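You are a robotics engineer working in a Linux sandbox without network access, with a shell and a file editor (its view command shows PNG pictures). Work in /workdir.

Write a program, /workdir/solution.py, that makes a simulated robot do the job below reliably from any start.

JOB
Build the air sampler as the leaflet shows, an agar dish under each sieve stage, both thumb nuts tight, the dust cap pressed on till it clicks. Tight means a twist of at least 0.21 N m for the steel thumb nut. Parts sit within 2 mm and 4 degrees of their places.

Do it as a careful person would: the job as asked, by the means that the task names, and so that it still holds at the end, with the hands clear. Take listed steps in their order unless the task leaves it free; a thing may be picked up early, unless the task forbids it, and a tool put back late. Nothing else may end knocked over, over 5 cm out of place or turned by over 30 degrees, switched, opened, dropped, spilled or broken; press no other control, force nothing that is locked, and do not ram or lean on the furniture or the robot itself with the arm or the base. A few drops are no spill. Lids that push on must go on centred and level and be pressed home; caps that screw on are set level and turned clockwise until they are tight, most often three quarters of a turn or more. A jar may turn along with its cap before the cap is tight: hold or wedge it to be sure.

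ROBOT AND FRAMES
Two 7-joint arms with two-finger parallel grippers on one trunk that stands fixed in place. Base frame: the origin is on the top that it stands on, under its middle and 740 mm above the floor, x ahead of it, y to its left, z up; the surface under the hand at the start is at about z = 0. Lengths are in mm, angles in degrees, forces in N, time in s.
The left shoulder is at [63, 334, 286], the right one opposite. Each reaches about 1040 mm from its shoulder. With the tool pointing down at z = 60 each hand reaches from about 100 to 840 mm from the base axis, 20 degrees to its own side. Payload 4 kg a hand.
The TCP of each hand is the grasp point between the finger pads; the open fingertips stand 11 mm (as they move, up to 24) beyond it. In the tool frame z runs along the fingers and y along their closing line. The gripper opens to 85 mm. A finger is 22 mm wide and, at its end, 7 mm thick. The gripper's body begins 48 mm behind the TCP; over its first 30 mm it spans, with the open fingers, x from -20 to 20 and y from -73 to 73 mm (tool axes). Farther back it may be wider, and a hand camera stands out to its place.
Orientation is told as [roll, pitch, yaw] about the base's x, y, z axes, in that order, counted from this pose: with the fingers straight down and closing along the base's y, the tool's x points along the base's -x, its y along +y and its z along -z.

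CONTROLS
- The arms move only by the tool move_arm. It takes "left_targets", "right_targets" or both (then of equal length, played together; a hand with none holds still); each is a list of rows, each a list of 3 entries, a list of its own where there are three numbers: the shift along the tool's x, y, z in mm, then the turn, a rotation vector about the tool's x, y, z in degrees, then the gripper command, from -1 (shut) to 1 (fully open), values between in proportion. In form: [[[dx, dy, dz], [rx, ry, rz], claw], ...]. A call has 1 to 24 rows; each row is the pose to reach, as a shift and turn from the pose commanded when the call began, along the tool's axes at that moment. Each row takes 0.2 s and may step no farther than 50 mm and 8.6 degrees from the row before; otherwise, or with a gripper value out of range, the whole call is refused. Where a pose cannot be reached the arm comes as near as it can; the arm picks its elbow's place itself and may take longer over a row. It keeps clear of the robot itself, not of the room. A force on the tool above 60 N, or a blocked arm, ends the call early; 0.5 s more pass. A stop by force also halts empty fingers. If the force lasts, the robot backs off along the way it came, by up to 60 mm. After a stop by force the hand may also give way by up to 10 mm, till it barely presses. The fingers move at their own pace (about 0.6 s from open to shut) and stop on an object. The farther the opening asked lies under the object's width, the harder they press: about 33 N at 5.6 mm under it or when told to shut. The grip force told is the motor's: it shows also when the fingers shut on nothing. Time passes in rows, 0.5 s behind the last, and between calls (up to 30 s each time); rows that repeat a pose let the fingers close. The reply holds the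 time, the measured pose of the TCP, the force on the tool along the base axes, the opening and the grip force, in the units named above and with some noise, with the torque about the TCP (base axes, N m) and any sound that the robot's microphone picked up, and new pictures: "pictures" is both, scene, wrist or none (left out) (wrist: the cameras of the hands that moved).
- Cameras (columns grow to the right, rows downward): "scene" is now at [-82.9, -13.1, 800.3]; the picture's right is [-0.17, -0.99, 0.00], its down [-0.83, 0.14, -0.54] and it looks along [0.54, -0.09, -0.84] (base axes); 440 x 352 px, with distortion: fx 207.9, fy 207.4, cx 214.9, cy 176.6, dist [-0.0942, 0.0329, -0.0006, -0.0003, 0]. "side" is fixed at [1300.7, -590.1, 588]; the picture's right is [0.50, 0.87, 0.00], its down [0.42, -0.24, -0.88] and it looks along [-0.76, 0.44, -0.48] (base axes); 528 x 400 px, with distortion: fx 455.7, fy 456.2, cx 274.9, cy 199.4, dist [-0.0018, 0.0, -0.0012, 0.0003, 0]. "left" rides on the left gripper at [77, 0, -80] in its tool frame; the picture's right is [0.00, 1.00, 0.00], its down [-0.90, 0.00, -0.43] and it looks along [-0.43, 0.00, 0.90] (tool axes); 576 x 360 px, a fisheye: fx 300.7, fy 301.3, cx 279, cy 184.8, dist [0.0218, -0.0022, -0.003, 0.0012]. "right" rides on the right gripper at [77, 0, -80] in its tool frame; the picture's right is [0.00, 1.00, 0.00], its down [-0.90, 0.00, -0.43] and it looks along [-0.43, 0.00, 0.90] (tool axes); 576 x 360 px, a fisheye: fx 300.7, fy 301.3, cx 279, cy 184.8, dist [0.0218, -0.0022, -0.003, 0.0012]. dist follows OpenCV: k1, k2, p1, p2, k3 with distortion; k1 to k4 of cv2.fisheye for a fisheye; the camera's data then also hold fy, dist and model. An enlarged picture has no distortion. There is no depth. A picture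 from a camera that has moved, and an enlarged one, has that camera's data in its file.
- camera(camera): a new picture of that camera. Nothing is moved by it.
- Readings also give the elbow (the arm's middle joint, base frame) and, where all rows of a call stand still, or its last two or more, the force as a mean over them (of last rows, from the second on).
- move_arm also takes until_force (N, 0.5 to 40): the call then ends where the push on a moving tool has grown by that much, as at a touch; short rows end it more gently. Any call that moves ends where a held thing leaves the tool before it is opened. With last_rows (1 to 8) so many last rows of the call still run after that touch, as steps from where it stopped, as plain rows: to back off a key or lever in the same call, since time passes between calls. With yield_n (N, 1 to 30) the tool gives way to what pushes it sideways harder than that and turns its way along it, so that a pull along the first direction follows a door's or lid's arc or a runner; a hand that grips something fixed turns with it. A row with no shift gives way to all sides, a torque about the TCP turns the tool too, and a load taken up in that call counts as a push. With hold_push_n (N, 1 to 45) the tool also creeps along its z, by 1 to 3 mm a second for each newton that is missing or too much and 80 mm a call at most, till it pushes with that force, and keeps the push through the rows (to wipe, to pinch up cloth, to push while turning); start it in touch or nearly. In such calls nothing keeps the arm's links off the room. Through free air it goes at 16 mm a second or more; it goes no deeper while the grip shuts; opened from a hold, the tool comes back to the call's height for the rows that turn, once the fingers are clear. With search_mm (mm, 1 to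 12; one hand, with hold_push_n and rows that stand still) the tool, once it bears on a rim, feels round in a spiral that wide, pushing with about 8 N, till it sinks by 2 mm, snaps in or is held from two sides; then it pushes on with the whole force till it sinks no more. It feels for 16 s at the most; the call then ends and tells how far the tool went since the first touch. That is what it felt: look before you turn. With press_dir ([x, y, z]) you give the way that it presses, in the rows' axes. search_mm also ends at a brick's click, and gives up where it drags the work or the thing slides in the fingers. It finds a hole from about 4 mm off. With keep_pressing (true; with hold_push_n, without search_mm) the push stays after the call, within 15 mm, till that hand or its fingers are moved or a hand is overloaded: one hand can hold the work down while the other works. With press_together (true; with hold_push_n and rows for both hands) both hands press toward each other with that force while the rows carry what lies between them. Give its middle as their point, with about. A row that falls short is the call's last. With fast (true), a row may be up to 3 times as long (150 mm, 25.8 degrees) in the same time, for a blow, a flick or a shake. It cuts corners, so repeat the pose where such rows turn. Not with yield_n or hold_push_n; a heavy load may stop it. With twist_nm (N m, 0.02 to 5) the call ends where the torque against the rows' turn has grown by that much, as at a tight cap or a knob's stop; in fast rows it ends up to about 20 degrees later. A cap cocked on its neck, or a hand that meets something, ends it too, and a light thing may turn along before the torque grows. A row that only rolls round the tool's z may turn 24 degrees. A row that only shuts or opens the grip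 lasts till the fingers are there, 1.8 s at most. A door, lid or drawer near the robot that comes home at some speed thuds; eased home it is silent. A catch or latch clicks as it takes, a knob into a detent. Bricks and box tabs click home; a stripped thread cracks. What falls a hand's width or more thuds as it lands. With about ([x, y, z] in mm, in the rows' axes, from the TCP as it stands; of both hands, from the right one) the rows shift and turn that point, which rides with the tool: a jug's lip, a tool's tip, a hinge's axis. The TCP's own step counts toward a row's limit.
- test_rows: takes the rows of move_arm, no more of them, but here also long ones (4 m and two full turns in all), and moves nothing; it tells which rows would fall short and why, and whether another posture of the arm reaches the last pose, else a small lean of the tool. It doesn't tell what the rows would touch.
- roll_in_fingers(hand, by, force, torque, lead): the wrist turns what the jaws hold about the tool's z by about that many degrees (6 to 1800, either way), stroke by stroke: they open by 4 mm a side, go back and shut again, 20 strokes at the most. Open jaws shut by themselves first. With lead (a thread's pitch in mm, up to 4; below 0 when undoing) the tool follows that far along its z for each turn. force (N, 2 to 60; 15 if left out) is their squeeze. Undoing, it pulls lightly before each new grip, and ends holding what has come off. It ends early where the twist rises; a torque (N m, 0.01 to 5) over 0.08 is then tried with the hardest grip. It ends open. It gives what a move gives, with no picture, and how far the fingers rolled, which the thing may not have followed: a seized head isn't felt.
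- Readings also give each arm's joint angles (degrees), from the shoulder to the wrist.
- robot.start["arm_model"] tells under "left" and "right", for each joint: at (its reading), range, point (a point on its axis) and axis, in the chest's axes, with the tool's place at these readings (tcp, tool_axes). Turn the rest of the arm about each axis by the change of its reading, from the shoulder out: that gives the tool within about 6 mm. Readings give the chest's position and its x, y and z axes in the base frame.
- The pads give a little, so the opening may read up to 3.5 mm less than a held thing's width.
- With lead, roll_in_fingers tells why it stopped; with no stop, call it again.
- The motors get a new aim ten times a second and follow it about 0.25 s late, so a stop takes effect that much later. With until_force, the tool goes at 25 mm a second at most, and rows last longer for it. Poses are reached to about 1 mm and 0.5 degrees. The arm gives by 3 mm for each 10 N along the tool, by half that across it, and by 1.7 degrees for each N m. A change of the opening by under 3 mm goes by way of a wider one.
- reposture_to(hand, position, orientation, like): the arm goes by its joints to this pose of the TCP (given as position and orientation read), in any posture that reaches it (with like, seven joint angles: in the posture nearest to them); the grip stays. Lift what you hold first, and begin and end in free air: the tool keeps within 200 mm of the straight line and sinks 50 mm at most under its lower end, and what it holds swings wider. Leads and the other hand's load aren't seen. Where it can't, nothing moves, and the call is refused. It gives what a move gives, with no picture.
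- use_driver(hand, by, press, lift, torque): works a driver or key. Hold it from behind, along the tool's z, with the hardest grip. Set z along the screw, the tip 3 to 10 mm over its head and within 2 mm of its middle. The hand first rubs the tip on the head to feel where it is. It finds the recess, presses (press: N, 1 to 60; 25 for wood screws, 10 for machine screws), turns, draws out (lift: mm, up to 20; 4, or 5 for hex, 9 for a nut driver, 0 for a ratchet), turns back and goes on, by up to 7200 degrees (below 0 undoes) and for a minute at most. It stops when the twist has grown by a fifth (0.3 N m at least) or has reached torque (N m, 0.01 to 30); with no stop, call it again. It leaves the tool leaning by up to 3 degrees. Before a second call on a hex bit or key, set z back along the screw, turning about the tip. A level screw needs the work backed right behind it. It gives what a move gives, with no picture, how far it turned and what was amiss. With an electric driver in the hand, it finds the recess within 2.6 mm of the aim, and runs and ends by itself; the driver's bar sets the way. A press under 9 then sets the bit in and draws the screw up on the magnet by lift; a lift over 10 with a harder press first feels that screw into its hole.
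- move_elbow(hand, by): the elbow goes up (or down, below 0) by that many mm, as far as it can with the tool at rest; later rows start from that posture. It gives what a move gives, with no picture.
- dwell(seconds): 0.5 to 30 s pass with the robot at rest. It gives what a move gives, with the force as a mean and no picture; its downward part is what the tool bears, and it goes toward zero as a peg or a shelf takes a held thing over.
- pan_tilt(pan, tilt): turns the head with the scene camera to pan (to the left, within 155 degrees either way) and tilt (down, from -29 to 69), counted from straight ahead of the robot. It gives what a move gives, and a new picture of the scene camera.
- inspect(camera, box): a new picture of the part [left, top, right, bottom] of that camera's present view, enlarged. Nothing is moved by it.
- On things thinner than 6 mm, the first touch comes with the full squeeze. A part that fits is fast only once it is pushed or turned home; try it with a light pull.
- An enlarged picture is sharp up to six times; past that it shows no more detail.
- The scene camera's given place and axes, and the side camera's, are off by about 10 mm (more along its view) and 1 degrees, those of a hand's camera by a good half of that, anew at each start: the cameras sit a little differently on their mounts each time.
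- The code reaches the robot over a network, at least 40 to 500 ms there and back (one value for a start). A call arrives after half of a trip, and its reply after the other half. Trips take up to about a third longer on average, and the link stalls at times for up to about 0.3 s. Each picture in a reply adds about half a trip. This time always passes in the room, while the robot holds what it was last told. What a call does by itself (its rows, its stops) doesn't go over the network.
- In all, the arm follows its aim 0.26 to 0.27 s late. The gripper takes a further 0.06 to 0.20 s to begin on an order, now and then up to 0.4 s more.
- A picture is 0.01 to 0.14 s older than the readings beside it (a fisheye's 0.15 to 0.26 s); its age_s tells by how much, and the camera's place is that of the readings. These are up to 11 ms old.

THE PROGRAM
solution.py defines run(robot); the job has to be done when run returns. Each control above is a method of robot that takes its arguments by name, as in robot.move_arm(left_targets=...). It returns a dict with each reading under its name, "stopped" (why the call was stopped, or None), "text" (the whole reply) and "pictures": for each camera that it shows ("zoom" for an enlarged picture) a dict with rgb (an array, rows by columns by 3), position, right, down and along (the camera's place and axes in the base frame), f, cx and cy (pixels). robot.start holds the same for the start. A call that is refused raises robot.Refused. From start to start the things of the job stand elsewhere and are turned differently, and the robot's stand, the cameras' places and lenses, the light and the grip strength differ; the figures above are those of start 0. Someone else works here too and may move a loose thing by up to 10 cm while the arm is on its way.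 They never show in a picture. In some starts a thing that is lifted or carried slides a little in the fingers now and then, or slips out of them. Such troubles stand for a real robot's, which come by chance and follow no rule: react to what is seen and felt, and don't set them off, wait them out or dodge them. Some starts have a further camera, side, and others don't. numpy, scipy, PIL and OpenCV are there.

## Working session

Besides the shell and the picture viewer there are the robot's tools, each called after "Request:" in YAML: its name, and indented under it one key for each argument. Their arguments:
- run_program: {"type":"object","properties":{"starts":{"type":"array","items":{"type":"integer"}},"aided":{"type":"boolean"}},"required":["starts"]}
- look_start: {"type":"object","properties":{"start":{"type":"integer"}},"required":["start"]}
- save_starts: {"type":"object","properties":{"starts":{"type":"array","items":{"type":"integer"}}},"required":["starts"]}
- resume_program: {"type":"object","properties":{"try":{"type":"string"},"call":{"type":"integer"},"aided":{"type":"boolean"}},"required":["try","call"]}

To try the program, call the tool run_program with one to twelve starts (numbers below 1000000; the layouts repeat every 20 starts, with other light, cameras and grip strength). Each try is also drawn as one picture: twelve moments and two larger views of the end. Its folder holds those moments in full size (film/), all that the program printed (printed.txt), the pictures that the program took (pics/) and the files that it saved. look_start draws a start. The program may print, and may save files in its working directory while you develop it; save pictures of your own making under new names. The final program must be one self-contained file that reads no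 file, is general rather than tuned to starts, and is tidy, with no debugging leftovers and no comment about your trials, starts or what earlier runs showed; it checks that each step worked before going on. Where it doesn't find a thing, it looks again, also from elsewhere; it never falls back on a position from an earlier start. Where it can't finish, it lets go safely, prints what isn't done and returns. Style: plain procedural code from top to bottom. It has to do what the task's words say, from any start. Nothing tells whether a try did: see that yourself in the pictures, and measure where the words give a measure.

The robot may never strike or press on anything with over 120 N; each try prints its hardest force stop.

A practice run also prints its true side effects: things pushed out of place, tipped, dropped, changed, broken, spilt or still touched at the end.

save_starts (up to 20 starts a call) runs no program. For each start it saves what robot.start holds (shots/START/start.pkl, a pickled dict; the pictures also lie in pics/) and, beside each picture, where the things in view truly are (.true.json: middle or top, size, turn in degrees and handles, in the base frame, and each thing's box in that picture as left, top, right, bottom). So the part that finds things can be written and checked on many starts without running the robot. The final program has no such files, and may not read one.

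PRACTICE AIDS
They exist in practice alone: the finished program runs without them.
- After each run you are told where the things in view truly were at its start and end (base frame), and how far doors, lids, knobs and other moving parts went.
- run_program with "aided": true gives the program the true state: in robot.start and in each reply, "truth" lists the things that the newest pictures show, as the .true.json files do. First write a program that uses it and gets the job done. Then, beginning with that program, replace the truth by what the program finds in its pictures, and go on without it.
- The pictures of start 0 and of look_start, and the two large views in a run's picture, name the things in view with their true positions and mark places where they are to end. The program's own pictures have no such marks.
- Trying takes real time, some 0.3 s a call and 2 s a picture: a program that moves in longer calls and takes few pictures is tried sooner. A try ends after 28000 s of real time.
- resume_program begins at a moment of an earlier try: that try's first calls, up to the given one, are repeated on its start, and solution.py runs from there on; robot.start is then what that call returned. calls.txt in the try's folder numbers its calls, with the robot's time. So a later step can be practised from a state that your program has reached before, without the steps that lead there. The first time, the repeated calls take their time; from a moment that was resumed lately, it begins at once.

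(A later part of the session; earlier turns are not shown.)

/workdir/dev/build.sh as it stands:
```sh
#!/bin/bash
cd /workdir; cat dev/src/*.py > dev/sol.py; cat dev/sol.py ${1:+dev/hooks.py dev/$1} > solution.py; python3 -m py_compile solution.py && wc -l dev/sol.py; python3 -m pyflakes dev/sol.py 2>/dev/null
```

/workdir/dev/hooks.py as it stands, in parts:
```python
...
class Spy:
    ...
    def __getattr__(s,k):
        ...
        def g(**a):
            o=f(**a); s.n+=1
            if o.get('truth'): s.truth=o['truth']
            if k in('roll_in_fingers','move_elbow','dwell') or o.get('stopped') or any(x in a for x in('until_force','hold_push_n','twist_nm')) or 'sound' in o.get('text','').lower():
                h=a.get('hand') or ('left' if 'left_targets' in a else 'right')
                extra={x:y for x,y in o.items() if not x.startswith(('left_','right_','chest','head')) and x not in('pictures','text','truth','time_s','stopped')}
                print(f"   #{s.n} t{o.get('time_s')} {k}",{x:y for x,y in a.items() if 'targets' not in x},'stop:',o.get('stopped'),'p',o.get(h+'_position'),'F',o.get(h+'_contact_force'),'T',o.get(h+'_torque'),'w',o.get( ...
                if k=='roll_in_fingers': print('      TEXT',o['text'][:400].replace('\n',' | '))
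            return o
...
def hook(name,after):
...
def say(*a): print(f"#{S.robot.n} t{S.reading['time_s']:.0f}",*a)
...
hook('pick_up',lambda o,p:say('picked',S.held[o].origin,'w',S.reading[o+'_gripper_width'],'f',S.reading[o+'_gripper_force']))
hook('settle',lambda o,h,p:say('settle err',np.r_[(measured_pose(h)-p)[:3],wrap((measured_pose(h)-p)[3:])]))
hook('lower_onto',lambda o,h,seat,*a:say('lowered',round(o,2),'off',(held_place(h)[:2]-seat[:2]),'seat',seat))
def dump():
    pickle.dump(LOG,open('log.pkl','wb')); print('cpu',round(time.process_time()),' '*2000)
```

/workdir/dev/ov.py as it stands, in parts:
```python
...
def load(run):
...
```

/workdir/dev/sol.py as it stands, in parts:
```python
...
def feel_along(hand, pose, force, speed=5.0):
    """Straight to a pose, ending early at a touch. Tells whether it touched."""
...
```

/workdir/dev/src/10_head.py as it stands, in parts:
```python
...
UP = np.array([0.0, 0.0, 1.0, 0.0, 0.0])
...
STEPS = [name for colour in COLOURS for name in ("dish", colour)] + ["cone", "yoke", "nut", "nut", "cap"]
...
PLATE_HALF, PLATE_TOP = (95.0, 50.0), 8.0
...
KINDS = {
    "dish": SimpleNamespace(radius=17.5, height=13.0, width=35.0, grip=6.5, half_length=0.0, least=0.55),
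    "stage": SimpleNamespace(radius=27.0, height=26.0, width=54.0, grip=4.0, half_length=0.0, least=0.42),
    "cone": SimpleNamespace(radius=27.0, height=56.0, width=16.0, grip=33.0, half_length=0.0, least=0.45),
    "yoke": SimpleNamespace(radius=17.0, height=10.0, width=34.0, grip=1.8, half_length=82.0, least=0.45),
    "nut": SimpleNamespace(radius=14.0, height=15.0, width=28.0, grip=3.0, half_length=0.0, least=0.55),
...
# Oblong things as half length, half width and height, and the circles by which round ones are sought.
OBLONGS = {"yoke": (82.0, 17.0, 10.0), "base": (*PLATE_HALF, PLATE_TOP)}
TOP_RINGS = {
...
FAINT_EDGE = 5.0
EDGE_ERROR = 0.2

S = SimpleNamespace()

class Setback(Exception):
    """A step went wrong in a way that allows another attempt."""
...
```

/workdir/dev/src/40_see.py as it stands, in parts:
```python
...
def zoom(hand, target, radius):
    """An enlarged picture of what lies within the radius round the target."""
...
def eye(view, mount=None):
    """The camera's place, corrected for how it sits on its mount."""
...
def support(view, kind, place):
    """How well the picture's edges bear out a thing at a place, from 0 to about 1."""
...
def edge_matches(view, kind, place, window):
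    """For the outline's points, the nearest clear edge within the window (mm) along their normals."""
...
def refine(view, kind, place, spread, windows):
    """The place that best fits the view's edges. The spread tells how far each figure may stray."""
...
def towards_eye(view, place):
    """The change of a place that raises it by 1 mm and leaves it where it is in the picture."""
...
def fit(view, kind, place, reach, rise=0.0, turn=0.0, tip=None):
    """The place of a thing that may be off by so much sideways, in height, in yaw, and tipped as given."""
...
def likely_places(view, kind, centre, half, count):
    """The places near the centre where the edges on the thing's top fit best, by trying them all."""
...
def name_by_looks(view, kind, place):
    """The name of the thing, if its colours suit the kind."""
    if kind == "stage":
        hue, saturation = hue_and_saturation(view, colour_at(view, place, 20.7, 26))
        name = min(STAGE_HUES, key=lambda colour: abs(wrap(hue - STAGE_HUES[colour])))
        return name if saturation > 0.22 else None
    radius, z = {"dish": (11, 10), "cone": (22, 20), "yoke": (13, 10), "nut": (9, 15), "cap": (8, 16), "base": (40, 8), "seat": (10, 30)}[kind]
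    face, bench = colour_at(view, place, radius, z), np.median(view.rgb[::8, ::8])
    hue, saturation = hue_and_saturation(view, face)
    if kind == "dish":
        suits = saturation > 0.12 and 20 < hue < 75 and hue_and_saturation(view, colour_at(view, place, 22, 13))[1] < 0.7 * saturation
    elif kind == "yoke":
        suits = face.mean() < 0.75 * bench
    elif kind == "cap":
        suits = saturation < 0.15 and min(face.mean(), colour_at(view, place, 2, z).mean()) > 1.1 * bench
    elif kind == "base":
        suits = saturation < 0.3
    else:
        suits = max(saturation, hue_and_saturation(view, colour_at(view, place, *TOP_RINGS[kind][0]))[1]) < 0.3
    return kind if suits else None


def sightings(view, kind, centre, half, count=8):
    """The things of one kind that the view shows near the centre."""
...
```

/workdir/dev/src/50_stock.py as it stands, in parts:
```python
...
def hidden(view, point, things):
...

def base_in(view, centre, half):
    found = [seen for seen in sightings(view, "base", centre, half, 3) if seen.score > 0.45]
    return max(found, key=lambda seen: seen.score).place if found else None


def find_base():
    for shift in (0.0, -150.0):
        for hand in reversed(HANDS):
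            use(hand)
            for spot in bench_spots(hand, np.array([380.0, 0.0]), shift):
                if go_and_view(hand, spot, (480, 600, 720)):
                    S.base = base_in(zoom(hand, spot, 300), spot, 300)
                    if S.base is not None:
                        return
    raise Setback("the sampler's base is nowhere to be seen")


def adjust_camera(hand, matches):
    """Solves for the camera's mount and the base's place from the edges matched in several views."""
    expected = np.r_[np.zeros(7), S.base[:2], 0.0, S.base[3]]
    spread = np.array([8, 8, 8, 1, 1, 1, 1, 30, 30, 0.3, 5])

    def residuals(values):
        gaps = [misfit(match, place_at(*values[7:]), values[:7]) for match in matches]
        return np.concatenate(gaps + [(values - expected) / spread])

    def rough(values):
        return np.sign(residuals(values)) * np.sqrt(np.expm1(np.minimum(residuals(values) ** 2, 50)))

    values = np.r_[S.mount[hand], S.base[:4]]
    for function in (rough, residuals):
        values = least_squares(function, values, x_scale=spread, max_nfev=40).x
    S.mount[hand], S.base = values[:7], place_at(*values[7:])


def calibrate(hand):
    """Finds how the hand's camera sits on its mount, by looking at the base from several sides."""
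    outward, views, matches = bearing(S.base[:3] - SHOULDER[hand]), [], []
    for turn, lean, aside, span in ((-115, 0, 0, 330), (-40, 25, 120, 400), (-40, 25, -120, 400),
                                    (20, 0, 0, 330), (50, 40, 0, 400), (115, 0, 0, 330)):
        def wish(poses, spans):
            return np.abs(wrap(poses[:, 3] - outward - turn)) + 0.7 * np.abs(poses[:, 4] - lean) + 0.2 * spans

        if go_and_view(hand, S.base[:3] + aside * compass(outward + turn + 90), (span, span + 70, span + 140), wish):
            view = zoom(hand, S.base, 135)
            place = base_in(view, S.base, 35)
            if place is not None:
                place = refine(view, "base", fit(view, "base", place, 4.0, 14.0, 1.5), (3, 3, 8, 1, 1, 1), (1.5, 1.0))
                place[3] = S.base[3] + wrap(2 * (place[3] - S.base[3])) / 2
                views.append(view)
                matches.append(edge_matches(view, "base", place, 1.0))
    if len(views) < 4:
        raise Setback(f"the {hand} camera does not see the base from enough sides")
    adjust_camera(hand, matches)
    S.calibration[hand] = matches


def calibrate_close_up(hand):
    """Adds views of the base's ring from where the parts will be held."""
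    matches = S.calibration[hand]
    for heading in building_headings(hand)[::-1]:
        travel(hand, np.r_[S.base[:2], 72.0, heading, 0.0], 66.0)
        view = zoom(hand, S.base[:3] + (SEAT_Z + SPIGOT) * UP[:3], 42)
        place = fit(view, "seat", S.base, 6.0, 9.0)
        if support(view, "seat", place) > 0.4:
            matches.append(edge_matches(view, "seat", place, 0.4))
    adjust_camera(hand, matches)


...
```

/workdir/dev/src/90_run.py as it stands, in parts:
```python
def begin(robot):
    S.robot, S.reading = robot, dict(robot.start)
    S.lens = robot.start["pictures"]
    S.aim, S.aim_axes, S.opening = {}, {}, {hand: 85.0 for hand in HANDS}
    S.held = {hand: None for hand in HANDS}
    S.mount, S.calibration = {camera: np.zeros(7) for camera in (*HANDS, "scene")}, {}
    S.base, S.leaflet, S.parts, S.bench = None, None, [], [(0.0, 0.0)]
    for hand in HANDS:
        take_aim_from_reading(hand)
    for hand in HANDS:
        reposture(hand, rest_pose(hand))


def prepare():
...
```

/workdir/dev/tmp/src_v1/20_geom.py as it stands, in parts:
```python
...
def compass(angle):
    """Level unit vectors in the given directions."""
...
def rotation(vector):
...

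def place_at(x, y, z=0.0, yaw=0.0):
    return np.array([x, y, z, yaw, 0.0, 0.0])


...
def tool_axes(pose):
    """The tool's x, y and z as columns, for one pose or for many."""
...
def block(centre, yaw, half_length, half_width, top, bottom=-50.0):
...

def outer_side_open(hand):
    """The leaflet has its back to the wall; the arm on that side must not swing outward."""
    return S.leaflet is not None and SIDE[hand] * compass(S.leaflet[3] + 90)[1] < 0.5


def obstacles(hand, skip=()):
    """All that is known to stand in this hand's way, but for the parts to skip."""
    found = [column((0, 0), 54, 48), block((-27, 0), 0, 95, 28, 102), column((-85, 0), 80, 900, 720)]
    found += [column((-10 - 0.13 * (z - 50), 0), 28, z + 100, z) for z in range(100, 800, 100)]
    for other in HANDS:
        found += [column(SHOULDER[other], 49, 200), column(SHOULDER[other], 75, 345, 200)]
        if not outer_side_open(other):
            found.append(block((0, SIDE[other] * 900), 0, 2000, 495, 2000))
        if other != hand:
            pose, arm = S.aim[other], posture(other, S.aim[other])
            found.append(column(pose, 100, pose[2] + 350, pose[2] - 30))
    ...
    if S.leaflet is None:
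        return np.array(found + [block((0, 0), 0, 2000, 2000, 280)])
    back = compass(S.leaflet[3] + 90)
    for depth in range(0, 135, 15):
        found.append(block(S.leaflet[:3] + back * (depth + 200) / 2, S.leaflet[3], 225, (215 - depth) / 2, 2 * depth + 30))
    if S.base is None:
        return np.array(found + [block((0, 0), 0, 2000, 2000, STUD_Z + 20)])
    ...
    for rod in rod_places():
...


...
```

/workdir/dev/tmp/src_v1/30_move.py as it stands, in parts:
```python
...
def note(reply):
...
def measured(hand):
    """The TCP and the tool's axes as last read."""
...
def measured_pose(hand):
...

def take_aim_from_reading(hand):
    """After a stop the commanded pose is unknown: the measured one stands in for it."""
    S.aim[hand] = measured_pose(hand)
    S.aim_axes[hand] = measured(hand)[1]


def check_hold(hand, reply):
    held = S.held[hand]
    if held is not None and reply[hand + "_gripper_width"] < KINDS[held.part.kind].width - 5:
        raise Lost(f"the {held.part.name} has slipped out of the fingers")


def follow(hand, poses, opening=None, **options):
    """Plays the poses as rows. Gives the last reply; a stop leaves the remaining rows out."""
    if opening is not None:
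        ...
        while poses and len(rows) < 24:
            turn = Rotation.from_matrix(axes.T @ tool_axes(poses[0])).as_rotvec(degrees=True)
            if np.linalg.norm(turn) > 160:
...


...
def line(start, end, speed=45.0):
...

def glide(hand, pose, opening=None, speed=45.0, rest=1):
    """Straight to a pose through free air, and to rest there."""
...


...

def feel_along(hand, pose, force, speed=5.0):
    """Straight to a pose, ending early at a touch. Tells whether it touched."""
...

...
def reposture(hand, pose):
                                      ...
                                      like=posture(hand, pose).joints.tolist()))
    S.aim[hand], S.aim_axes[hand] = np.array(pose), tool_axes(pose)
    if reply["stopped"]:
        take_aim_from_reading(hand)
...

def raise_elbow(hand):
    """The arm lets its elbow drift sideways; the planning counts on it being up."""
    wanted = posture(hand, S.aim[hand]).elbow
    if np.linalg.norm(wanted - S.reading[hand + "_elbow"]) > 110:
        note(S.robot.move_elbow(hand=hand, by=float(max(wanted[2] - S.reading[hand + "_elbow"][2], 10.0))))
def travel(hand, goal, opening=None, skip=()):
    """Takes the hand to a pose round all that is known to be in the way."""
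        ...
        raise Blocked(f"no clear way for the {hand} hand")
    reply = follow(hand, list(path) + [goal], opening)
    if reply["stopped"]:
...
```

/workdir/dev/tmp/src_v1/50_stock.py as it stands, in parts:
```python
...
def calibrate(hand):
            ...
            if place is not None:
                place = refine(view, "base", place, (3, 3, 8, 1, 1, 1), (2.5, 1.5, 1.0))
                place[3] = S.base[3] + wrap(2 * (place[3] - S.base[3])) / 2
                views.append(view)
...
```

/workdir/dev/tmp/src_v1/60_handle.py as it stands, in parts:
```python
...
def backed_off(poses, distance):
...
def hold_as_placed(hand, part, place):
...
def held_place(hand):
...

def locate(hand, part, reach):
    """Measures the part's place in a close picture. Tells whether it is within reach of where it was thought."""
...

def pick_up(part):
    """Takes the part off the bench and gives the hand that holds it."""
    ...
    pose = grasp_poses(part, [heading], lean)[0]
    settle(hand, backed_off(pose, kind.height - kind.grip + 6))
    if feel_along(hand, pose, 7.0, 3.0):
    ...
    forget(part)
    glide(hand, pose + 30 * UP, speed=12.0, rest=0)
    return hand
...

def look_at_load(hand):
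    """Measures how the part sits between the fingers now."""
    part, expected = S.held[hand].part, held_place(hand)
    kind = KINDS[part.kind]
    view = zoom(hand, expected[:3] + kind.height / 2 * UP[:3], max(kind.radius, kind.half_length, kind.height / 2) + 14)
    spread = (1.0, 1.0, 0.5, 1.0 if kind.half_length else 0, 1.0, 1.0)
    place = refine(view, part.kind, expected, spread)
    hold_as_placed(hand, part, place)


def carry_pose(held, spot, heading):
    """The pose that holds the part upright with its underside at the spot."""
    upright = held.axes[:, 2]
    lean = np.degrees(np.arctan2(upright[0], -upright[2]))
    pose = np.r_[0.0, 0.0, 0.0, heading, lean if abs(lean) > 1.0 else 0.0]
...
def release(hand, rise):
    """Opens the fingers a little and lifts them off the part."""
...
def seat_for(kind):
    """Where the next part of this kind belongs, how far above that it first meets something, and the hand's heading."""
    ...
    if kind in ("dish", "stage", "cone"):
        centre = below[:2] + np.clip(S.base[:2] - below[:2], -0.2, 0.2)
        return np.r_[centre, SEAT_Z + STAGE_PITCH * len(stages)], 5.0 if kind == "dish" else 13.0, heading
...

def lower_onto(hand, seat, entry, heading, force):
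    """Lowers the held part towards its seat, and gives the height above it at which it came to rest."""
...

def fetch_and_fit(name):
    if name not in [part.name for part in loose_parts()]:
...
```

```bash
cd /workdir/dev; python3 - <<'E'
s=open('src/10_head.py').read()
s=s.replace('"base": (*PLATE_HALF, PLATE_TOP)}','"base": (94.5, 49.5, 7.3)}')
open('src/10_head.py','w').write(s)
s=open('src/50_stock.py').read()
s=s.replace('refine(view, "base", fit(view, "base", place, 4.0, 14.0, 1.5), (3, 3, 8, 1, 1, 1), (1.5, 1.0))','refine(view, "base", place, (3, 3, 8, 1, 1, 1), (2.5, 1.5, 1.0))')
s=s.replace('np.array([8, 8, 8, 1, 1, 1, 1, 30, 30, 0.3, 5])','np.array([8, 8, 8, 1, 1, 1, 0.3, 30, 30, 0.3, 5])')
s=s.replace('''    adjust_camera(hand, matches)
    S.calibration[hand] = matches
''','''    adjust_camera(hand, matches)
    for window in (2.5, 1.2):
        S.calibration[hand] = [edge_matches(view, "base", S.base, window) for view in views]
        adjust_camera(hand, S.calibration[hand])
''')
s=s.replace('fit(view, "seat", S.base, 6.0, 9.0)','fit(view, "seat", S.base, 5.0, 6.0)')
open('src/50_stock.py','w').write(s)

s=open('src/30_move.py').read()
a=s.index('def take_aim_from_reading'); b=s.index('def check_hold')
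s=s[:a]+'''def take_aim_from_reading(hand):
    """After a stop the commanded pose is unknown: the measured one stands in for it."""
    S.aim[hand], S.aim_axes[hand], S.rests[hand] = measured_pose(hand), measured(hand)[1], 1


def trim_aim(hand):
    """The arm comes to rest a little beside its commanded pose, so one reading only nudges the estimate of it."""
    S.rests[hand] = min(S.rests[hand] + 1, 5)
    position, axes = measured(hand)
    S.aim[hand][:3] += (position - S.aim[hand][:3]) / S.rests[hand]
    S.aim_axes[hand] = S.aim_axes[hand] @ rotation(turn_between(S.aim_axes[hand], axes) / S.rests[hand])


'''+s[b:]
s=s.replace('turn = Rotation.from_matrix(axes.T @ tool_axes(poses[0])).as_rotvec(degrees=True)','turn = turn_between(axes, tool_axes(poses[0]))')
a=s.index('def glide'); b=s.index('def feel_along')
s=s[:a]+'''def sweep(hand, poses, opening=None):
    """Plays poses that are expected to touch nothing, and comes to rest."""
    reply = follow(hand, list(poses) + [poses[-1]], opening)
    if reply["stopped"]:
        raise Setback(f"the {hand} arm was stopped: {reply['stopped']}")
    if np.linalg.norm(measured(hand)[0] - poses[-1][:3]) > 6:
        take_aim_from_reading(hand)
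        raise Setback(f"the {hand} hand fell short of its goal")
    trim_aim(hand)


def glide(hand, pose, opening=None, speed=45.0):
    sweep(hand, line(S.aim[hand], pose, speed), opening)


def settle(hand, pose, within=0.5):
    """Goes to a pose exactly. The joints stick, and a dwindling circle round the pose frees them."""
    glide(hand, pose, speed=10.0)
    circle = np.c_[np.linspace(2.2, 0, 13)[:, None] * compass(np.arange(13) * 90.0), np.zeros((13, 2))]
    for _ in range(4):
        if np.linalg.norm(measured(hand)[0][:2] - pose[:2]) < within:
            break
        sweep(hand, pose + circle)


'''+s[b:]
s=s.replace('''    S.aim[hand], S.aim_axes[hand] = np.array(pose), tool_axes(pose)
''','''    S.aim[hand], S.aim_axes[hand], S.rests[hand] = np.array(pose), tool_axes(pose), 5
''')
a=s.index('    reply = follow(hand, list(path) + [goal], opening)'); b=s.index('    raise_elbow(hand)\n\n\ndef rest_pose')
s=s[:a]+'    sweep(hand, path, opening)\n'+s[b:]
open('src/30_move.py','w').write(s)

s=open('src/20_geom.py').read()
s=s.replace('''def place_at(''','''def turn_between(axes, other):
    """The rotation vector, along the first axes, that turns them into the other."""
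    return Rotation.from_matrix(axes.T @ other).as_rotvec(degrees=True)


def place_at(''')
open('src/20_geom.py','w').write(s)

s=open('src/90_run.py').read()
s=s.replace("S.aim, S.aim_axes, S.opening = {}, {}, {","S.aim, S.aim_axes, S.rests, S.opening = {}, {}, {}, {")
open('src/90_run.py','w').write(s)

s=open('src/60_handle.py').read()
s=s.replace(", rest=0)",")")
a=s.index('def locate'); b=s.index('def pick_up')
s=s[:a]+'''def close_up(hand, kind, place):
    size = KINDS[kind]
    return zoom(hand, place[:3] + size.height / 2 * UP[:3], max(size.radius, size.half_length, size.height / 2) + 14)


def measure(view, kind, place, reach):
    """The part's place, and its support. The height stays as given unless the picture clearly says otherwise."""
    turn = 4.0 if KINDS[kind].half_length else 0.0
    free = fit(view, kind, place, reach, 8.0, turn)
    if abs(free[2] - place[2]) < 0.012 * (eye(view)[2] - place[2]):
        free = fit(view, kind, free + (place[2] - free[2]) * towards_eye(view, free), 0.0, 0.0, turn / 8)
    return free, support(view, kind, free)


def locate(hand, part, reach):
    """Measures the part's place in a close picture. Tells whether it is within reach of where it was thought."""
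    place, score = measure(close_up(hand, part.kind, part.place), part.kind, part.place, reach)
    if score > CLEAR_SUPPORT:
        part.place = place
    return score > CLEAR_SUPPORT


'''+s[b:]
a=s.index('def look_at_load'); b=s.index('def carry_pose')
s=s[:a]+'''def look_at_load(hand):
    """Measures how the part sits between the fingers now."""
    part, expected = S.held[hand].part, held_place(hand)
    view = close_up(hand, part.kind, expected)
    place, score = measure(view, part.kind, expected, 5.0)
    if score < CLEAR_SUPPORT + 0.05:
        pivot = measured(hand)[1][:, 1]
        tip = np.r_[np.cross(KINDS[part.kind].height * UP[:3], np.radians(pivot)), 0.0, pivot[:2]]
        tipped = fit(view, part.kind, expected, 5.0, 8.0, tip=tip)
        place = max(place, tipped, key=lambda candidate: support(view, part.kind, candidate))
    hold_as_placed(hand, part, place)


'''+s[b:]
s=s.replace("settle(hand, backed_off(pose, kind.height - kind.grip + 6))","settle(hand, backed_off(pose, kind.height - kind.grip + 6), 1.2)")
open('src/60_handle.py','w').write(s)
s=open('src/10_head.py').read()
s=s.replace("EDGE_ERROR = 0.2\n","EDGE_ERROR = 0.2\nCLEAR_SUPPORT = 0.45\n")
open('src/10_head.py','w').write(s)

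s=open('hooks.py').read()
s=s.replace("hook('settle',lambda o,h,p:","hook('settle',lambda o,h,p,*a:")
s=s.replace("""def dump():""","""def checkpoint(tag):
    d={k:v for k,v in vars(S).items() if k!='robot'}
    d['calibration']={h:[] for h in d['calibration']}
    pickle.dump((d,S.robot.n),open(f'cp_{S.robot.n}.pkl','wb')); say('CHECKPOINT',tag)
def restore(robot,run,n):
    d,k=pickle.load(open(f'/workdir/runs/{run}/cp_{n}.pkl','rb')); vars(S).update(d); S.robot=Spy(robot); S.robot.n=k; note(robot.start)
def dump():""")
s=s.replace("for x,y in o.items() if not x.startswith(('left_','right_','chest','head'))","for x,y in o.items() if not x.startswith(('left','right','chest','head'))").replace("'stop:',o.get('stopped')","'stop:',(o.get('stopped') or '')[:75]")
open('hooks.py','w').write(s)
E
cat > t_3.py <<'E'
def trials(hand):
    part=S.held[hand].part; seat,entry,heading=seat_for(part.kind)
    travel(hand, carry_pose(S.held[hand], seat + (entry + 12) * UP[:3], heading))
    look_at_load(hand); checkpoint('above '+part.name)
    def rep(tag,r):
        pl=held_place(hand); say('RESULT',tag,'off',(pl[:3]-seat)@tool_axes(S.aim[hand])*[1,1,-1],'F',np.array(r[hand+'_contact_force']),'|',r['text'][:0], (r['stopped'] or '')[:160])
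    def up():
        take_aim_from_reading(hand); glide(hand,S.aim[hand]+9*UP,speed=4.0)
    first=True
    for method in('plain','yield','search'):
        for off,turn in((1.3,0),(1.3,90),(2.3,180),(2.3,270)):
            pose=carry_pose(S.held[hand],seat+off*compass(heading+turn),heading)
            settle(hand,pose+7.5*UP)
            if method=='plain': r=follow(hand,line(S.aim[hand],pose-1.5*UP,1.0),until_force=16.0)
            elif method=='yield': r=follow(hand,line(S.aim[hand],pose-1.5*UP,0.7),until_force=16.0,yield_n=1.0)
            else:
                r=follow(hand,[S.aim[hand]]*4,hold_push_n=8.0,search_mm=4.0)
                if first: print(r['text'][:600]); first=False
            rep(f'{method} {off} {turn}',r); up()
        glide(hand,carry_pose(S.held[hand],seat+(entry+12)*UP[:3],heading),speed=10.0); look_at_load(hand)
    pose=carry_pose(S.held[hand],seat,heading); settle(hand,pose+7.5*UP)
    r=follow(hand,line(S.aim[hand],pose+2*UP,1.0),until_force=16.0); rep('centre',r)
    for turn in(0,180,90,270):
        r=follow(hand,line(S.aim[hand],pose+2*UP+np.r_[4*compass(heading+turn),0,0],0.3),until_force=3.0); rep(f'side {turn}',r)
        glide(hand,pose+2*UP,speed=2.0)
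    glide(hand,carry_pose(S.held[hand],seat+(entry+12)*UP[:3],heading),speed=5.0)
_put=put_in_place
def put_in_place(hand):
    trials(hand); _put(hand)
def run(robot):
    try:
        begin(Spy(robot)); prepare(); checkpoint('prepared')
        for name in STEPS[:2]:
            fetch_and_fit(name); checkpoint(name)
    except Exception: traceback.print_exc(file=__import__('sys').stdout)
    dump()
E
./build.sh t_3.py
```

```text
1385 dev/sol.py
```

Request:
run_program:
  starts: [15]
  aided: true

```text
start 15: the program ran to its end; ended at 62 s after 20 calls; force stops 0; side effects: none; picture: runs/011_start15/film.png
truly, at the start (base frame, mm): agar dish middle [290.0, -350.0, 7.0], turned -149.0 degrees; blue sieve stage middle [151.0, -170.0, 13.0], turned -164.0 degrees; agar dish middle [324.0, -187.0, 7.0], turned 41.0 degrees; green sieve stage middle [396.0, 4.0, 13.0], turned 62.0 degrees; agar dish middle [587.0, -362.0, 7.0], turned -125.0 degrees; yellow sieve stage middle [33.0, -165.0, 13.0], turned -19.0 degrees; agar dish middle [365.0, -89.0, 7.0], turned 156.0 degrees; orange sieve stage middle [123.0, -64.0, 13.0], turned 123.0 degrees; agar dish middle [630.0, -211.0, 7.0], turned 39.0 degrees; red sieve stage middle [194.0, -346.0, 13.0], turned -54.0 degrees; inlet cone middle [532.0, -64.0, 28.0], turned 123.0 degrees; black yoke middle [667.0, -106.0, 5.0], turned 154.0 degrees; steel thumb nut middle [764.0, -364.0, 8.0], turned 22.0 degrees; steel thumb nut middle [867.0, -337.0, 8.0], turned -119.0 degrees; white dust cap middle [404.0, -323.0, 8.0], turned -18.0 degrees; sampler leaflet middle [473.0, 201.0, 133.0], turned 14.0 degrees
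truly, at the end (base frame, mm): agar dish middle [290.0, -350.0, 7.0], turned -149.0 degrees; blue sieve stage middle [151.0, -170.0, 13.0], turned -164.0 degrees; agar dish middle [324.0, -187.0, 7.0], turned 41.0 degrees; green sieve stage middle [396.0, 4.0, 13.0], turned 62.0 degrees; agar dish middle [587.0, -362.0, 7.0], turned -125.0 degrees; yellow sieve stage middle [33.0, -165.0, 13.0], turned -19.0 degrees; agar dish middle [365.0, -89.0, 7.0], turned 156.0 degrees; orange sieve stage middle [123.0, -64.0, 13.0], turned 123.0 degrees; agar dish middle [630.0, -211.0, 7.0], turned 39.0 degrees; red sieve stage middle [194.0, -346.0, 13.0], turned -54.0 degrees; inlet cone middle [532.0, -64.0, 28.0], turned 123.0 degrees; black yoke middle [667.0, -106.0, 5.0], turned 154.0 degrees; steel thumb nut middle [764.0, -364.0, 8.0], turned 22.0 degrees; steel thumb nut middle [867.0, -337.0, 8.0], turned -119.0 degrees; white dust cap middle [404.0, -323.0, 8.0], turned -18.0 degrees; sampler leaflet middle [473.0, 201.0, 133.0], turned 14.0 degrees
.py", line 1477, in run
    begin(Spy(robot)); prepare(); checkpoint('prepared')
                       ~~~~~~~^^
  File "solution.py", line 1380, in prepare
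    calibrate(S.builder)
    ~~~~~~~~~^^^^^^^^^^^
  File "solution.py", line 1414, in g
    o=f(*a,**k); after(o,*a,**k); return o
  File "solution.py", line 1045, in calibrate
    raise Setback(f"the {hand} camera does not see the base from enough sides")
<run_path>.Setback: the right camera does not see the base from enough sides
cpu 16
```

```bash
cd /workdir; cat > dev/tmp/e6.py <<'E'
import sys; sys.path.insert(0,'/workdir/dev')
from ov import *
for run in('011_start15','009_start0'):
  L=load(run); S.mount['right']=np.zeros(7); S.base=L[1]['base']
  for l in L:
    if l['why'] in('calibrate','find_base'):
        view=l['v']; c,h=(S.base,35) if l['why']=='calibrate' else (l['target'],300)
        ss=sightings(view,'base',c,h,3)
        print(l['why'],[(round(s.score,2),round(support(view,'base',refine(view,'base',s.place,(3,3,8,1,1,1),(4,2.5,1.5))),2),round(support(view,'base',fit(view,'base',s.place,4,14,1.5)),2)) for s in ss])
import glob
for d in sorted(glob.glob('runs/007_*')):
    out=[]
    for k,v in enumerate(pickle.load(open(d+'/views.pkl','rb'))):
        if v.target is None: continue
        v.rgb=v.rgb.astype('f'); v.tool=(v.position+1e4,np.eye(3)); v.opening=85.
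        for s in sightings(v,'base',v.target,280,2):
            p=refine(v,'base',s.place,(3,3,8,1,0,0),(5,2.5,1.5)); b=support(v,'base',p)
            if max(b,s.score)>0.3: out.append(f"{k}:({s.place[0]:.0f},{s.place[1]:.0f}) {s.score:.2f}>{b:.2f}")
    print(d[-8:],' '.join(out))
E
python3 dev/tmp/e6.py | sed 's/np.float64//g' | cut -c1-330
```

```text
find_base [((0.59), (0.8), (0.78)), ((0.48), (0.48), (0.48)), ((0.5), (0.49), (0.58))]
calibrate [((0.48), (0.82), (0.79)), ((0.27), (0.28), (0.44)), ((0.23), (0.35), (0.34))]
calibrate [((0.42), (0.79), (0.78)), ((0.23), (0.46), (0.43)), ((0.17), (0.33), (0.33))]
calibrate [((0.42), (0.79), (0.74)), ((0.27), (0.45), (0.45)), ((0.23), (0.42), (0.42))]
calibrate [((0.48), (0.81), (0.8)), ((0.26), (0.4), (0.39)), ((0.2), (0.2), (0.2))]
calibrate [((0.36), (0.79), (0.78)), ((0.18), (0.19), (0.31)), ((0.22), (0.23), (0.24))]
calibrate [((0.45), (0.8), (0.65)), ((0.23), (0.37), (0.37)), ((0.22), (0.37), (0.37))]
find_base [((0.45), (0.75), (0.75)), ((0.41), (0.41), (0.41)), ((0.42), (0.46), (0.45))]
calibrate [((0.44), (0.79), (0.77)), ((0.22), (0.37), (0.37)), ((0.19), (0.2), (0.24))]
calibrate [((0.43), (0.78), (0.79)), ((0.17), (0.35), (0.34)), ((0.22), (0.22), (0.34))]
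calibrate [((0.5), (0.79), (0.77)), ((0.37), (0.48), (0.43)), ((0.34), (0.41), (0.4))]
calibrate [((0.45), (0.78), (0.77)), ((0.19), (0.32), (0.33)), ((0.22), (0.22), (0.34))]
calibrate [((0.45), (0.77), (0.76)), ((0.31), (0.42), (0.41)), ((0.22), (0.34), (0.33))]
calibrate [((0.39), (0.8), (0.77)), ((0.17), (0.35), (0.34)), ((0.27), (0.27), (0.27))]
7_start1 2:(184,39) 0.47>0.69 2:(-174,145) 0.42>0.42 3:(186,37) 0.40>0.75 3:(332,1) 0.38>0.41 4:(383,591) 0.34>0.34 4:(338,585) 0.35>0.35 5:(-150,-69) 0.31>0.31 5:(-137,4) 0.35>0.34 6:(185,50) 0.63>0.65 6:(330,10) 0.31>0.40 11:(331,-490) 0.41>0.41 11:(375,-446) 0.36>0.41
_start13 4:(338,548) 0.37>0.37 4:(384,592) 0.37>0.37 5:(186,-142) 0.48>0.67 5:(-158,-148) 0.37>0.38 6:(189,-145) 0.63>0.77 6:(333,-142) 0.36>0.35 7:(482,6) 0.31>0.31
_start15 2:(-104,-84) 0.36>0.36 2:(-104,-75) 0.38>0.38 3:(453,-178) 0.58>0.74 3:(399,-178) 0.29>0.34 4:(459,-181) 0.56>0.69 4:(504,-137) 0.35>0.36 6:(1006,-386) 0.33>0.33 6:(1151,-344) 0.40>0.40 7:(514,-335) 0.36>0.36 7:(497,-334) 0.39>0.38
_start16 2:(1,-91) 0.40>0.40 2:(-7,-91) 0.35>0.35 3:(550,-183) 0.52>0.53 3:(505,-228) 0.44>0.44 4:(550,-186) 0.76>0.79 4:(486,-186) 0.38>0.40 6:(1090,-373) 0.30>0.30 6:(1041,-374) 0.33>0.33 7:(516,-330) 0.40>0.40
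_start18 2:(-161,14) 0.38>0.41 2:(-171,14) 0.40>0.43 3:(184,-58) 0.66>0.67 3:(327,-16) 0.29>0.43 4:(326,627) 0.37>0.37 4:(371,673) 0.35>0.35 5:(185,-51) 0.53>0.55 5:(-19,-49) 0.33>0.33 6:(184,-46) 0.73>0.74 6:(330,-3) 0.35>0.39 11:(376,-548) 0.36>0.40 11:(331,-592) 0.41>0.41
7_start5 2:(156,121) 0.61>0.61 2:(171,122) 0.43>0.43 3:(373,142) 0.41>0.43 3:(274,136) 0.44>0.44 4:(209,339) 0.31>0.32 6:(345,-181) 0.77>0.80 6:(227,90) 0.55>0.56 7:(352,-179) 0.00>0.50 7:(402,-224) 0.35>0.35 8:(954,132) 0.33>0.33 9:(1097,-380) 0.36>0.36 9:(1052,-335) 0.36>0.36
7_start7 2:(182,46) 0.68>0.69 2:(-132,98) 0.39>0.40 3:(187,44) 0.72>0.79 3:(330,71) 0.39>0.41 4:(374,591) 0.34>0.33 4:(329,585) 0.36>0.36 5:(-175,-107) 0.42>0.42 5:(-172,-205) 0.38>0.39 6:(183,52) 0.56>0.65 6:(327,32) 0.24>0.37 11:(336,-498) 0.41>0.41 11:(381,-453) 0.40>0.40
7_start9 2:(4,-95) 0.36>0.37 2:(-1,-50) 0.36>0.34 4:(546,-187) 0.75>0.77 4:(492,-44) 0.26>0.36 6:(1093,-367) 0.31>0.31 6:(1042,-367) 0.32>0.32 7:(538,-324) 0.40>0.41 7:(529,-324) 0.39>0.39
```

```bash
cd /workdir/dev; python3 - <<'E'
s=open('src/50_stock.py').read()
a=s.index('def base_in'); b=s.index('def find_base')
s=s[:a]+'''def base_in(view, centre, half):
    """The base's place as this view alone tells it, or None."""
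    leaflet = leaflet_obstacles()
    places = [refine(view, "base", place, (3, 3, 8, 1, 1, 1), (5.0, 2.5, 1.5, 1.0))
              for place in likely_places(view, "base", centre, half, 3) if not hidden(view, place[:3], leaflet)]
    best = max(places, key=lambda place: support(view, "base", place), default=None)
    return best if best is not None and support(view, "base", best) > 0.6 else None


'''+s[b:]
s=s.replace('''                    S.base = base_in(zoom(hand, spot, 300), spot, 300)
                    if S.base is not None:
                        return
''','''                    place = base_in(zoom(hand, spot, 300), spot, 300)
                    if place is not None:
                        S.base = place_at(*place[:2], yaw=place[3])
                        return
''')
s=s.replace('''                place = refine(view, "base", place, (3, 3, 8, 1, 1, 1), (2.5, 1.5, 1.0))
                place[3] =''','''                place[3] =''')
open('src/50_stock.py','w').write(s)
s=open('src/20_geom.py').read()
s=s.replace('''    back = compass(S.leaflet[3] + 90)
    for depth in range(0, 135, 15):
        found.append(block(S.leaflet[:3] + back * (depth + 200) / 2, S.leaflet[3], 225, (215 - depth) / 2, 2 * depth + 30))
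''','''    found += leaflet_obstacles()
''')
s=s.replace('''def outer_side_open''','''def leaflet_obstacles():
    back = compass(S.leaflet[3] + 90)
    return [block(S.leaflet[:3] + back * (depth + 200) / 2, S.leaflet[3], 225, (215 - depth) / 2, 2 * depth + 30)
            for depth in range(0, 135, 15)]


def outer_side_open''')
open('src/20_geom.py','w').write(s)
s=open('src/40_see.py').read()
s=s.replace(''', "base": (40, 8), "seat": (10, 30)}''','}').replace('''    elif kind == "base":
        suits = saturation < 0.3
''','')
open('src/40_see.py','w').write(s)
E
./build.sh t_3.py
```

```text
1391 dev/sol.py
```

Request:
run_program:
  starts: [15]
  aided: true

```text
start 15: the program ran to its end; ended at 241 s after 85 calls; force stops 0; side effects: as dish1 is still touched; picture: runs/012_start15/film.png
truly, at the start (base frame, mm): agar dish middle [290.0, -350.0, 7.0], turned -149.0 degrees; blue sieve stage middle [151.0, -170.0, 13.0], turned -164.0 degrees; agar dish middle [324.0, -187.0, 7.0], turned 41.0 degrees; green sieve stage middle [396.0, 4.0, 13.0], turned 62.0 degrees; agar dish middle [587.0, -362.0, 7.0], turned -125.0 degrees; yellow sieve stage middle [33.0, -165.0, 13.0], turned -19.0 degrees; agar dish middle [365.0, -89.0, 7.0], turned 156.0 degrees; orange sieve stage middle [123.0, -64.0, 13.0], turned 123.0 degrees; agar dish middle [630.0, -211.0, 7.0], turned 39.0 degrees; red sieve stage middle [194.0, -346.0, 13.0], turned -54.0 degrees; inlet cone middle [532.0, -64.0, 28.0], turned 123.0 degrees; black yoke middle [667.0, -106.0, 5.0], turned 154.0 degrees; steel thumb nut middle [764.0, -364.0, 8.0], turned 22.0 degrees; steel thumb nut middle [867.0, -337.0, 8.0], turned -119.0 degrees; white dust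 cap middle [404.0, -323.0, 8.0], turned -18.0 degrees; sampler leaflet middle [473.0, 201.0, 133.0], turned 14.0 degrees
truly, at the end (base frame, mm): agar dish middle [290.0, -350.0, 7.0], turned -149.0 degrees; blue sieve stage middle [151.0, -170.0, 13.0], turned -164.0 degrees; agar dish middle [449.0, -185.0, 39.0], turned -65.0 degrees; green sieve stage middle [396.0, 4.0, 13.0], turned 62.0 degrees; agar dish middle [587.0, -362.0, 7.0], turned -125.0 degrees; yellow sieve stage middle [33.0, -165.0, 13.0], turned -19.0 degrees; agar dish middle [365.0, -89.0, 7.0], turned 156.0 degrees; orange sieve stage middle [123.0, -64.0, 13.0], turned 123.0 degrees; agar dish middle [630.0, -211.0, 7.0], turned 39.0 degrees; red sieve stage middle [194.0, -346.0, 13.0], turned -54.0 degrees; inlet cone middle [532.0, -64.0, 28.0], turned 123.0 degrees; black yoke middle [667.0, -106.0, 5.0], turned 154.0 degrees; steel thumb nut middle [764.0, -364.0, 8.0], turned 22.0 degrees; steel thumb nut middle [867.0, -337.0, 8.0], turned -119.0 degrees; white dust cap middle [404.0, -323.0, 8.0], turned -18.0 degrees; sampler leaflet middle [473.0, 201.0, 133.0], turned 14.0 degrees
 "solution.py", line 1459, in up
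    take_aim_from_reading(hand); glide(hand,S.aim[hand]+9*UP,speed=4.0)
                                 ~~~~~^^^^^^^^^^^^^^^^^^^^^^^^^^^^^^^^^
  File "solution.py", line 404, in glide
    sweep(hand, line(S.aim[hand], pose, speed), opening)
    ~~~~~^^^^^^^^^^^^^^^^^^^^^^^^^^^^^^^^^^^^^^^^^^^^^^^
  File "solution.py", line 399, in sweep
    raise Setback(f"the {hand} hand fell short of its goal")
<run_path>.Setback: the right hand fell short of its goal
cpu 45
```

```bash
cd /workdir; grep -v -E "^   #|settle" runs/012_start15/printed.txt | cut -c1-250
```

```text
#4 t17 leaflet [474.  90.  15.]
#6 t22 base [ 458.51 -189.04    0.     -0.61]
#20 t60 calib right 6 [-4.83 -0.08  9.32 -0.54 -0.4  -0.73 -0.21] [ 450.19 -185.35   -0.26    0.04]
#27 t81 calib2 right 9 [-4.79 -0.76  9.   -0.64 -0.41 -0.73 -0.11] [ 450.13 -185.4    -0.39    0.04]
#29 t87 leaflet [492.  114.   12.5]
#31 t92 stock right [360. -90.] 290 9 missing ['dish', 'nut', 'red', 'yellow', 'yoke']
#33 t100 stock right [ 360. -400.] 290 11 missing ['nut', 'yellow', 'yoke']
#35 t107 stock right [680. -90.] 290 13 missing ['nut', 'yellow']
#37 t114 stock right [ 680. -400.] 290 14 missing ['yellow']
#39 t122 stock right [ 40. -90.] 290 16 missing []
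#39 t122 CHECKPOINT prepared
#40 t130 APPROACH dish right [ 323. -187.   30.  150.    0.] open 43 skew 0 merit 5.8
#41 t130 stock right [ 323. -187.] 125 16 missing 
#43 t135 locate dish True [ 323.42 -186.92    0.      0.  ] sup 0.78 true- [ 0.58 -0.08  0.5   0.  ]
#47 t143 picked [ 0.16  0.   30.1 ] w 35.1 f 32.4
#50 t151 load [ 0.56  0.19 30.1 ] up [-0.1  0.2] sup 0.66 true- [-0.82 -0.36  0.4   0.  ]
#50 t151 CHECKPOINT above dish
#52 t156 RESULT plain 1.3 0 off [ 1.47  0.03 -0.3 ] F [-0.8 -0.8  2.5] |  
#55 t161 RESULT plain 1.3 90 off [ 0.26 -1.08 -0.1 ] F [ 0.6 -1.7  2.5] |  
#58 t167 RESULT plain 2.3 180 off [ 0.3  -0.07  1.51] F [-0.1  2.4  5.3] |  
#63 t180 RESULT plain 2.3 270 off [0.97 0.82 0.61] F [-1.8  2.2  4. ] |  
#66 t183 load [-0.42  0.3  30.24] up [ 3.79 -0.24] sup 0.73 true- [-0.03  1.08  0.74  0.  ]
#69 t194 RESULT yield 1.3 0 off [ 1.29  0.32 -0.5 ] F [-0.1  0.4  2.5] |  
#72 t200 RESULT yield 1.3 90 off [-0.11 -0.82 -0.3 ] F [ 0.6 -0.8  3.1] |  
#75 t207 RESULT yield 2.3 180 off [-0.69  0.06 -0.16] F [0.2 0.7 2.8] |  
#79 t217 RESULT yield 2.3 270 off [0.74 2.81 4.36] F [ 0.  -0.8  3.7] |  
#82 t220 load [-0.35  0.65 30.25] up [ 3.79 -0.24] sup 0.72 true- [-0.96  0.65  0.7   0.  ]
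time_s: 239.5
left_position: [341.3, 260.0, 420.4]
left_orientation: [-0.2, 0.0, 166.0]
left_contact_force: [-0.6, 0.6, -0.7]
left_mean force: [-0.01, -0.09, -0.06]
left_torque: [0.0, -0.04, 0.0]
left_gripper_width: 85.3
left_gripper_force: 0.1
left_joint angles: [19.8, -3.4, 5.4, 89.0, 0.5, 94.3, -0.4]
left_elbow: [39.1, 343.2, 706.4]
right_position: [447.7, -186.0, 59.8]
right_orientation: [0.5, 4.1, -137.0]
right_contact_force: [2.0, 0.1, 10.6]
right_mean force: [0.08, 0.03, 7.48]
right_torque: [0.09, 0.04, 0.0]
right_gripper_width: 35.1
right_gripper_force: 33.1
right_joint angles: [12.8, 
#84 t240 RESULT search 1.3 0 off [-0.42 -0.28 -0.36] F [ 2.   0.1 10.6] |  
Traceback (most recent call last):
  File "solution.py", line 1485, in run
    fetch_and_fit(name); checkpoint(name)
    ~~~~~~~~~~~~~^^^^^^
  File "solution.py", line 1360, in fetch_and_fit
    put_in_place(hand)
    ~~~~~~~~~~~~^^^^^^
  File "solution.py", line 1480, in put_in_place
    trials(hand); _put(hand)
    ~~~~~~^^^^^^
  File "solution.py", line 1470, in trials
    rep(f'{method} {off} {turn}',r); up()
                                     ~~^^
  File "solution.py", line 1459, in up
    take_aim_from_reading(hand); glide(hand,S.aim[hand]+9*UP,speed=4.0)
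                                 ~~~~~^^^^^^^^^^^^^^^^^^^^^^^^^^^^^^^^^
  File "solution.py", line 404, in glide
    sweep(hand, line(S.aim[hand], pose, speed), opening)
    ~~~~~^^^^^^^^^^^^^^^^^^^^^^^^^^^^^^^^^^^^^^^^^^^^^^^
  File "solution.py", line 399, in sweep
    raise Setback(f"the {hand} hand fell short of its goal")
<run_path>.Setback: the right hand fell short of its goal
cpu 45                                                                                                                                                                                                                                                    
```

```bash
cd /workdir; grep -E "^   #|settle" runs/012_start15/printed.txt | cut -c1-420 | tail -24; tail -4 runs/012_start15/calls.txt | cut -c1-600
```

```text
   #17 t54.7 move_elbow {'hand': 'right', 'by': 38.02274176995536} stop:  p [423.8, -318.4, 267.4] F [0.2, -0.6, -0.5] T [0.04, 0.0, 0.02] w 85.2 
#44 t138 settle err [-0.32  0.32 -0.03  0.1   0.  ]
   #45 t139.4 move_arm {'until_force': 7.0} stop:  p [323.9, -186.3, 29.8] F [-0.3, 0.8, 0.4] T [0.03, 0.03, 0.0] w 43.5 
#51 t153 settle err [-0.27  0.28  0.    0.06 -0.1 ]
   #52 t155.7 move_arm {'until_force': 16.0} stop:  p [450.8, -184.7, 59.8] F [-0.8, -0.8, 2.5] T [-0.02, -0.01, 0.0] w 35.1 
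#54 t159 settle err [ 0.06 -0.28 -0.7   0.06  0.  ]
   #55 t161.4 move_arm {'until_force': 16.0} stop:  p [449.1, -184.4, 60.0] F [0.6, -1.7, 2.5] T [0.06, 0.03, 0.0] w 35.1 
#57 t164 settle err [ 0.08 -0.41 -0.4   0.06  0.  ]
   #58 t167.1 move_arm {'until_force': 16.0} stop:  p [449.6, -185.5, 61.6] F [-0.1, 2.4, 5.3] T [0.06, -0.04, -0.02] w 35.1 
#62 t177 settle err [-0.16  0.07 -1.    0.06  0.  ]
   #63 t179.9 move_arm {'until_force': 16.0} stop:  p [450.8, -185.8, 60.7] F [-1.8, 2.2, 4.0] T [0.08, -0.02, -0.02] w 35.1 
#68 t190 settle err [-0.13 -0.25 -0.5   0.14 -0.29]
   #69 t193.9 move_arm {'until_force': 16.0, 'yield_n': 1.0} stop:  p [450.0, -185.4, 59.8] F [-0.1, 0.4, 2.5] T [0.04, 0.03, -0.02] w 35.1 
#71 t197 settle err [-0.4   0.09 -0.2   0.07  0.01]
   #72 t200.4 move_arm {'until_force': 16.0, 'yield_n': 1.0} stop:  p [448.2, -185.7, 59.9] F [0.6, -0.8, 3.1] T [-0.03, 0.04, 0.01] w 35.1 
#74 t203 settle err [-0.37 -0.03  0.5  -0.25  0.01]
   #75 t207.1 move_arm {'until_force': 16.0, 'yield_n': 1.0} stop:  p [448.2, -186.7, 60.0] F [0.2, 0.7, 2.8] T [0.01, 0.05, 0.02] w 35.1 
#78 t214 settle err [ 0.09 -0.35 -0.7   0.25  0.01]
   #79 t217.2 move_arm {'until_force': 16.0, 'yield_n': 1.0} stop:  p [450.7, -188.0, 64.6] F [0.0, -0.8, 3.7] T [-0.1, -0.06, 0.0] w 35.1 
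#83 t222 settle err [-0.25 -0.08 -0.6  -0.25  0.01]
   #84 t239.5 move_arm {'hold_push_n': 8.0, 'search_mm': 4.0} stop:  p [447.7, -186.0, 59.8] F [2.0, 0.1, 10.6] T [0.09, 0.04, 0.0] w 35.1 {'the right tool went since the first touch': [-1.3, -1.1, 0.0]}
82 220.4 s inspect
83 222.0 s move_arm
84 239.5 s move_arm
85 241.2 s move_arm
```

```bash
cd /workdir/dev; python3 - <<'E'
s=open('src/60_handle.py').read()
a=s.index('def lower_onto'); b=s.index('def fetch_and_fit')
s=s[:a]+'''def ease_off(hand):
    """Takes the push off what the hand bears on: the arm gives by 0.3 mm for each newton."""
    take_aim_from_reading(hand)
    for _ in range(3):
        push = S.reading[hand + "_contact_force"][2]
        if push > 3.0:
            follow(hand, [S.aim[hand] + 0.3 * push * UP] * 2)
            take_aim_from_reading(hand)


def lower_onto(hand, seat, entry, heading):
    """Lowers the held part onto its seat, feeling round for it if need be. Tells whether it got there."""
    def seated():
        return held_place(hand)[2] - seat[2] < 1.3

    look_at_load(hand)
    pose = carry_pose(S.held[hand], seat, heading)
    settle(hand, pose + (entry + 2.5) * UP)
    feel_along(hand, pose - 6 * UP, 9.0, 1.0)
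    if not seated():
        follow(hand, [S.aim[hand]] * 4, hold_push_n=9.0, search_mm=4.0)
    home = seated()
    ease_off(hand)
    return home


def put_in_place(hand):
    part = S.held[hand].part
    seat, entry, heading = seat_for(part.kind)
    travel(hand, carry_pose(S.held[hand], seat + (entry + 12) * UP[:3], heading))
    for _ in range(3):
        if lower_onto(hand, seat, entry, heading):
            break
        glide(hand, carry_pose(S.held[hand], seat + (entry + 12) * UP[:3], heading), speed=8.0)
    else:
        raise Setback(f"the {part.name} does not go into its place")
    release(hand, 36)
    part.place[2], part.place[4:] = seat[2], 0.0
    if not locate(hand, part, 4) or np.linalg.norm(part.place[:3] - seat) > 2.5:
        raise Setback(f"the {part.name} is not in its place")
    part.fitted = True


'''+s[b:]
s=s.replace("-0.2, 0.2)","-0.5, 0.5)")
open('src/60_handle.py','w').write(s)
s=open('hooks.py').read()
s=s.replace("say('lowered',round(o,2),'off',(held_place(h)[:2]-seat[:2]),'seat',seat)","say('lowered',o,'off',(held_place(h)[:3]-seat),'seat',seat)")
open('hooks.py','w').write(s)
E
cat > t_1.py <<'E'
def run(robot):
    try:
        begin(Spy(robot)); prepare(); checkpoint('prepared')
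        for name in STEPS[:12]:
            fetch_and_fit(name); checkpoint(name)
    except Exception: traceback.print_exc(file=__import__('sys').stdout)
    dump()
E
./build.sh t_1.py
```

```text
1407 dev/sol.py
```

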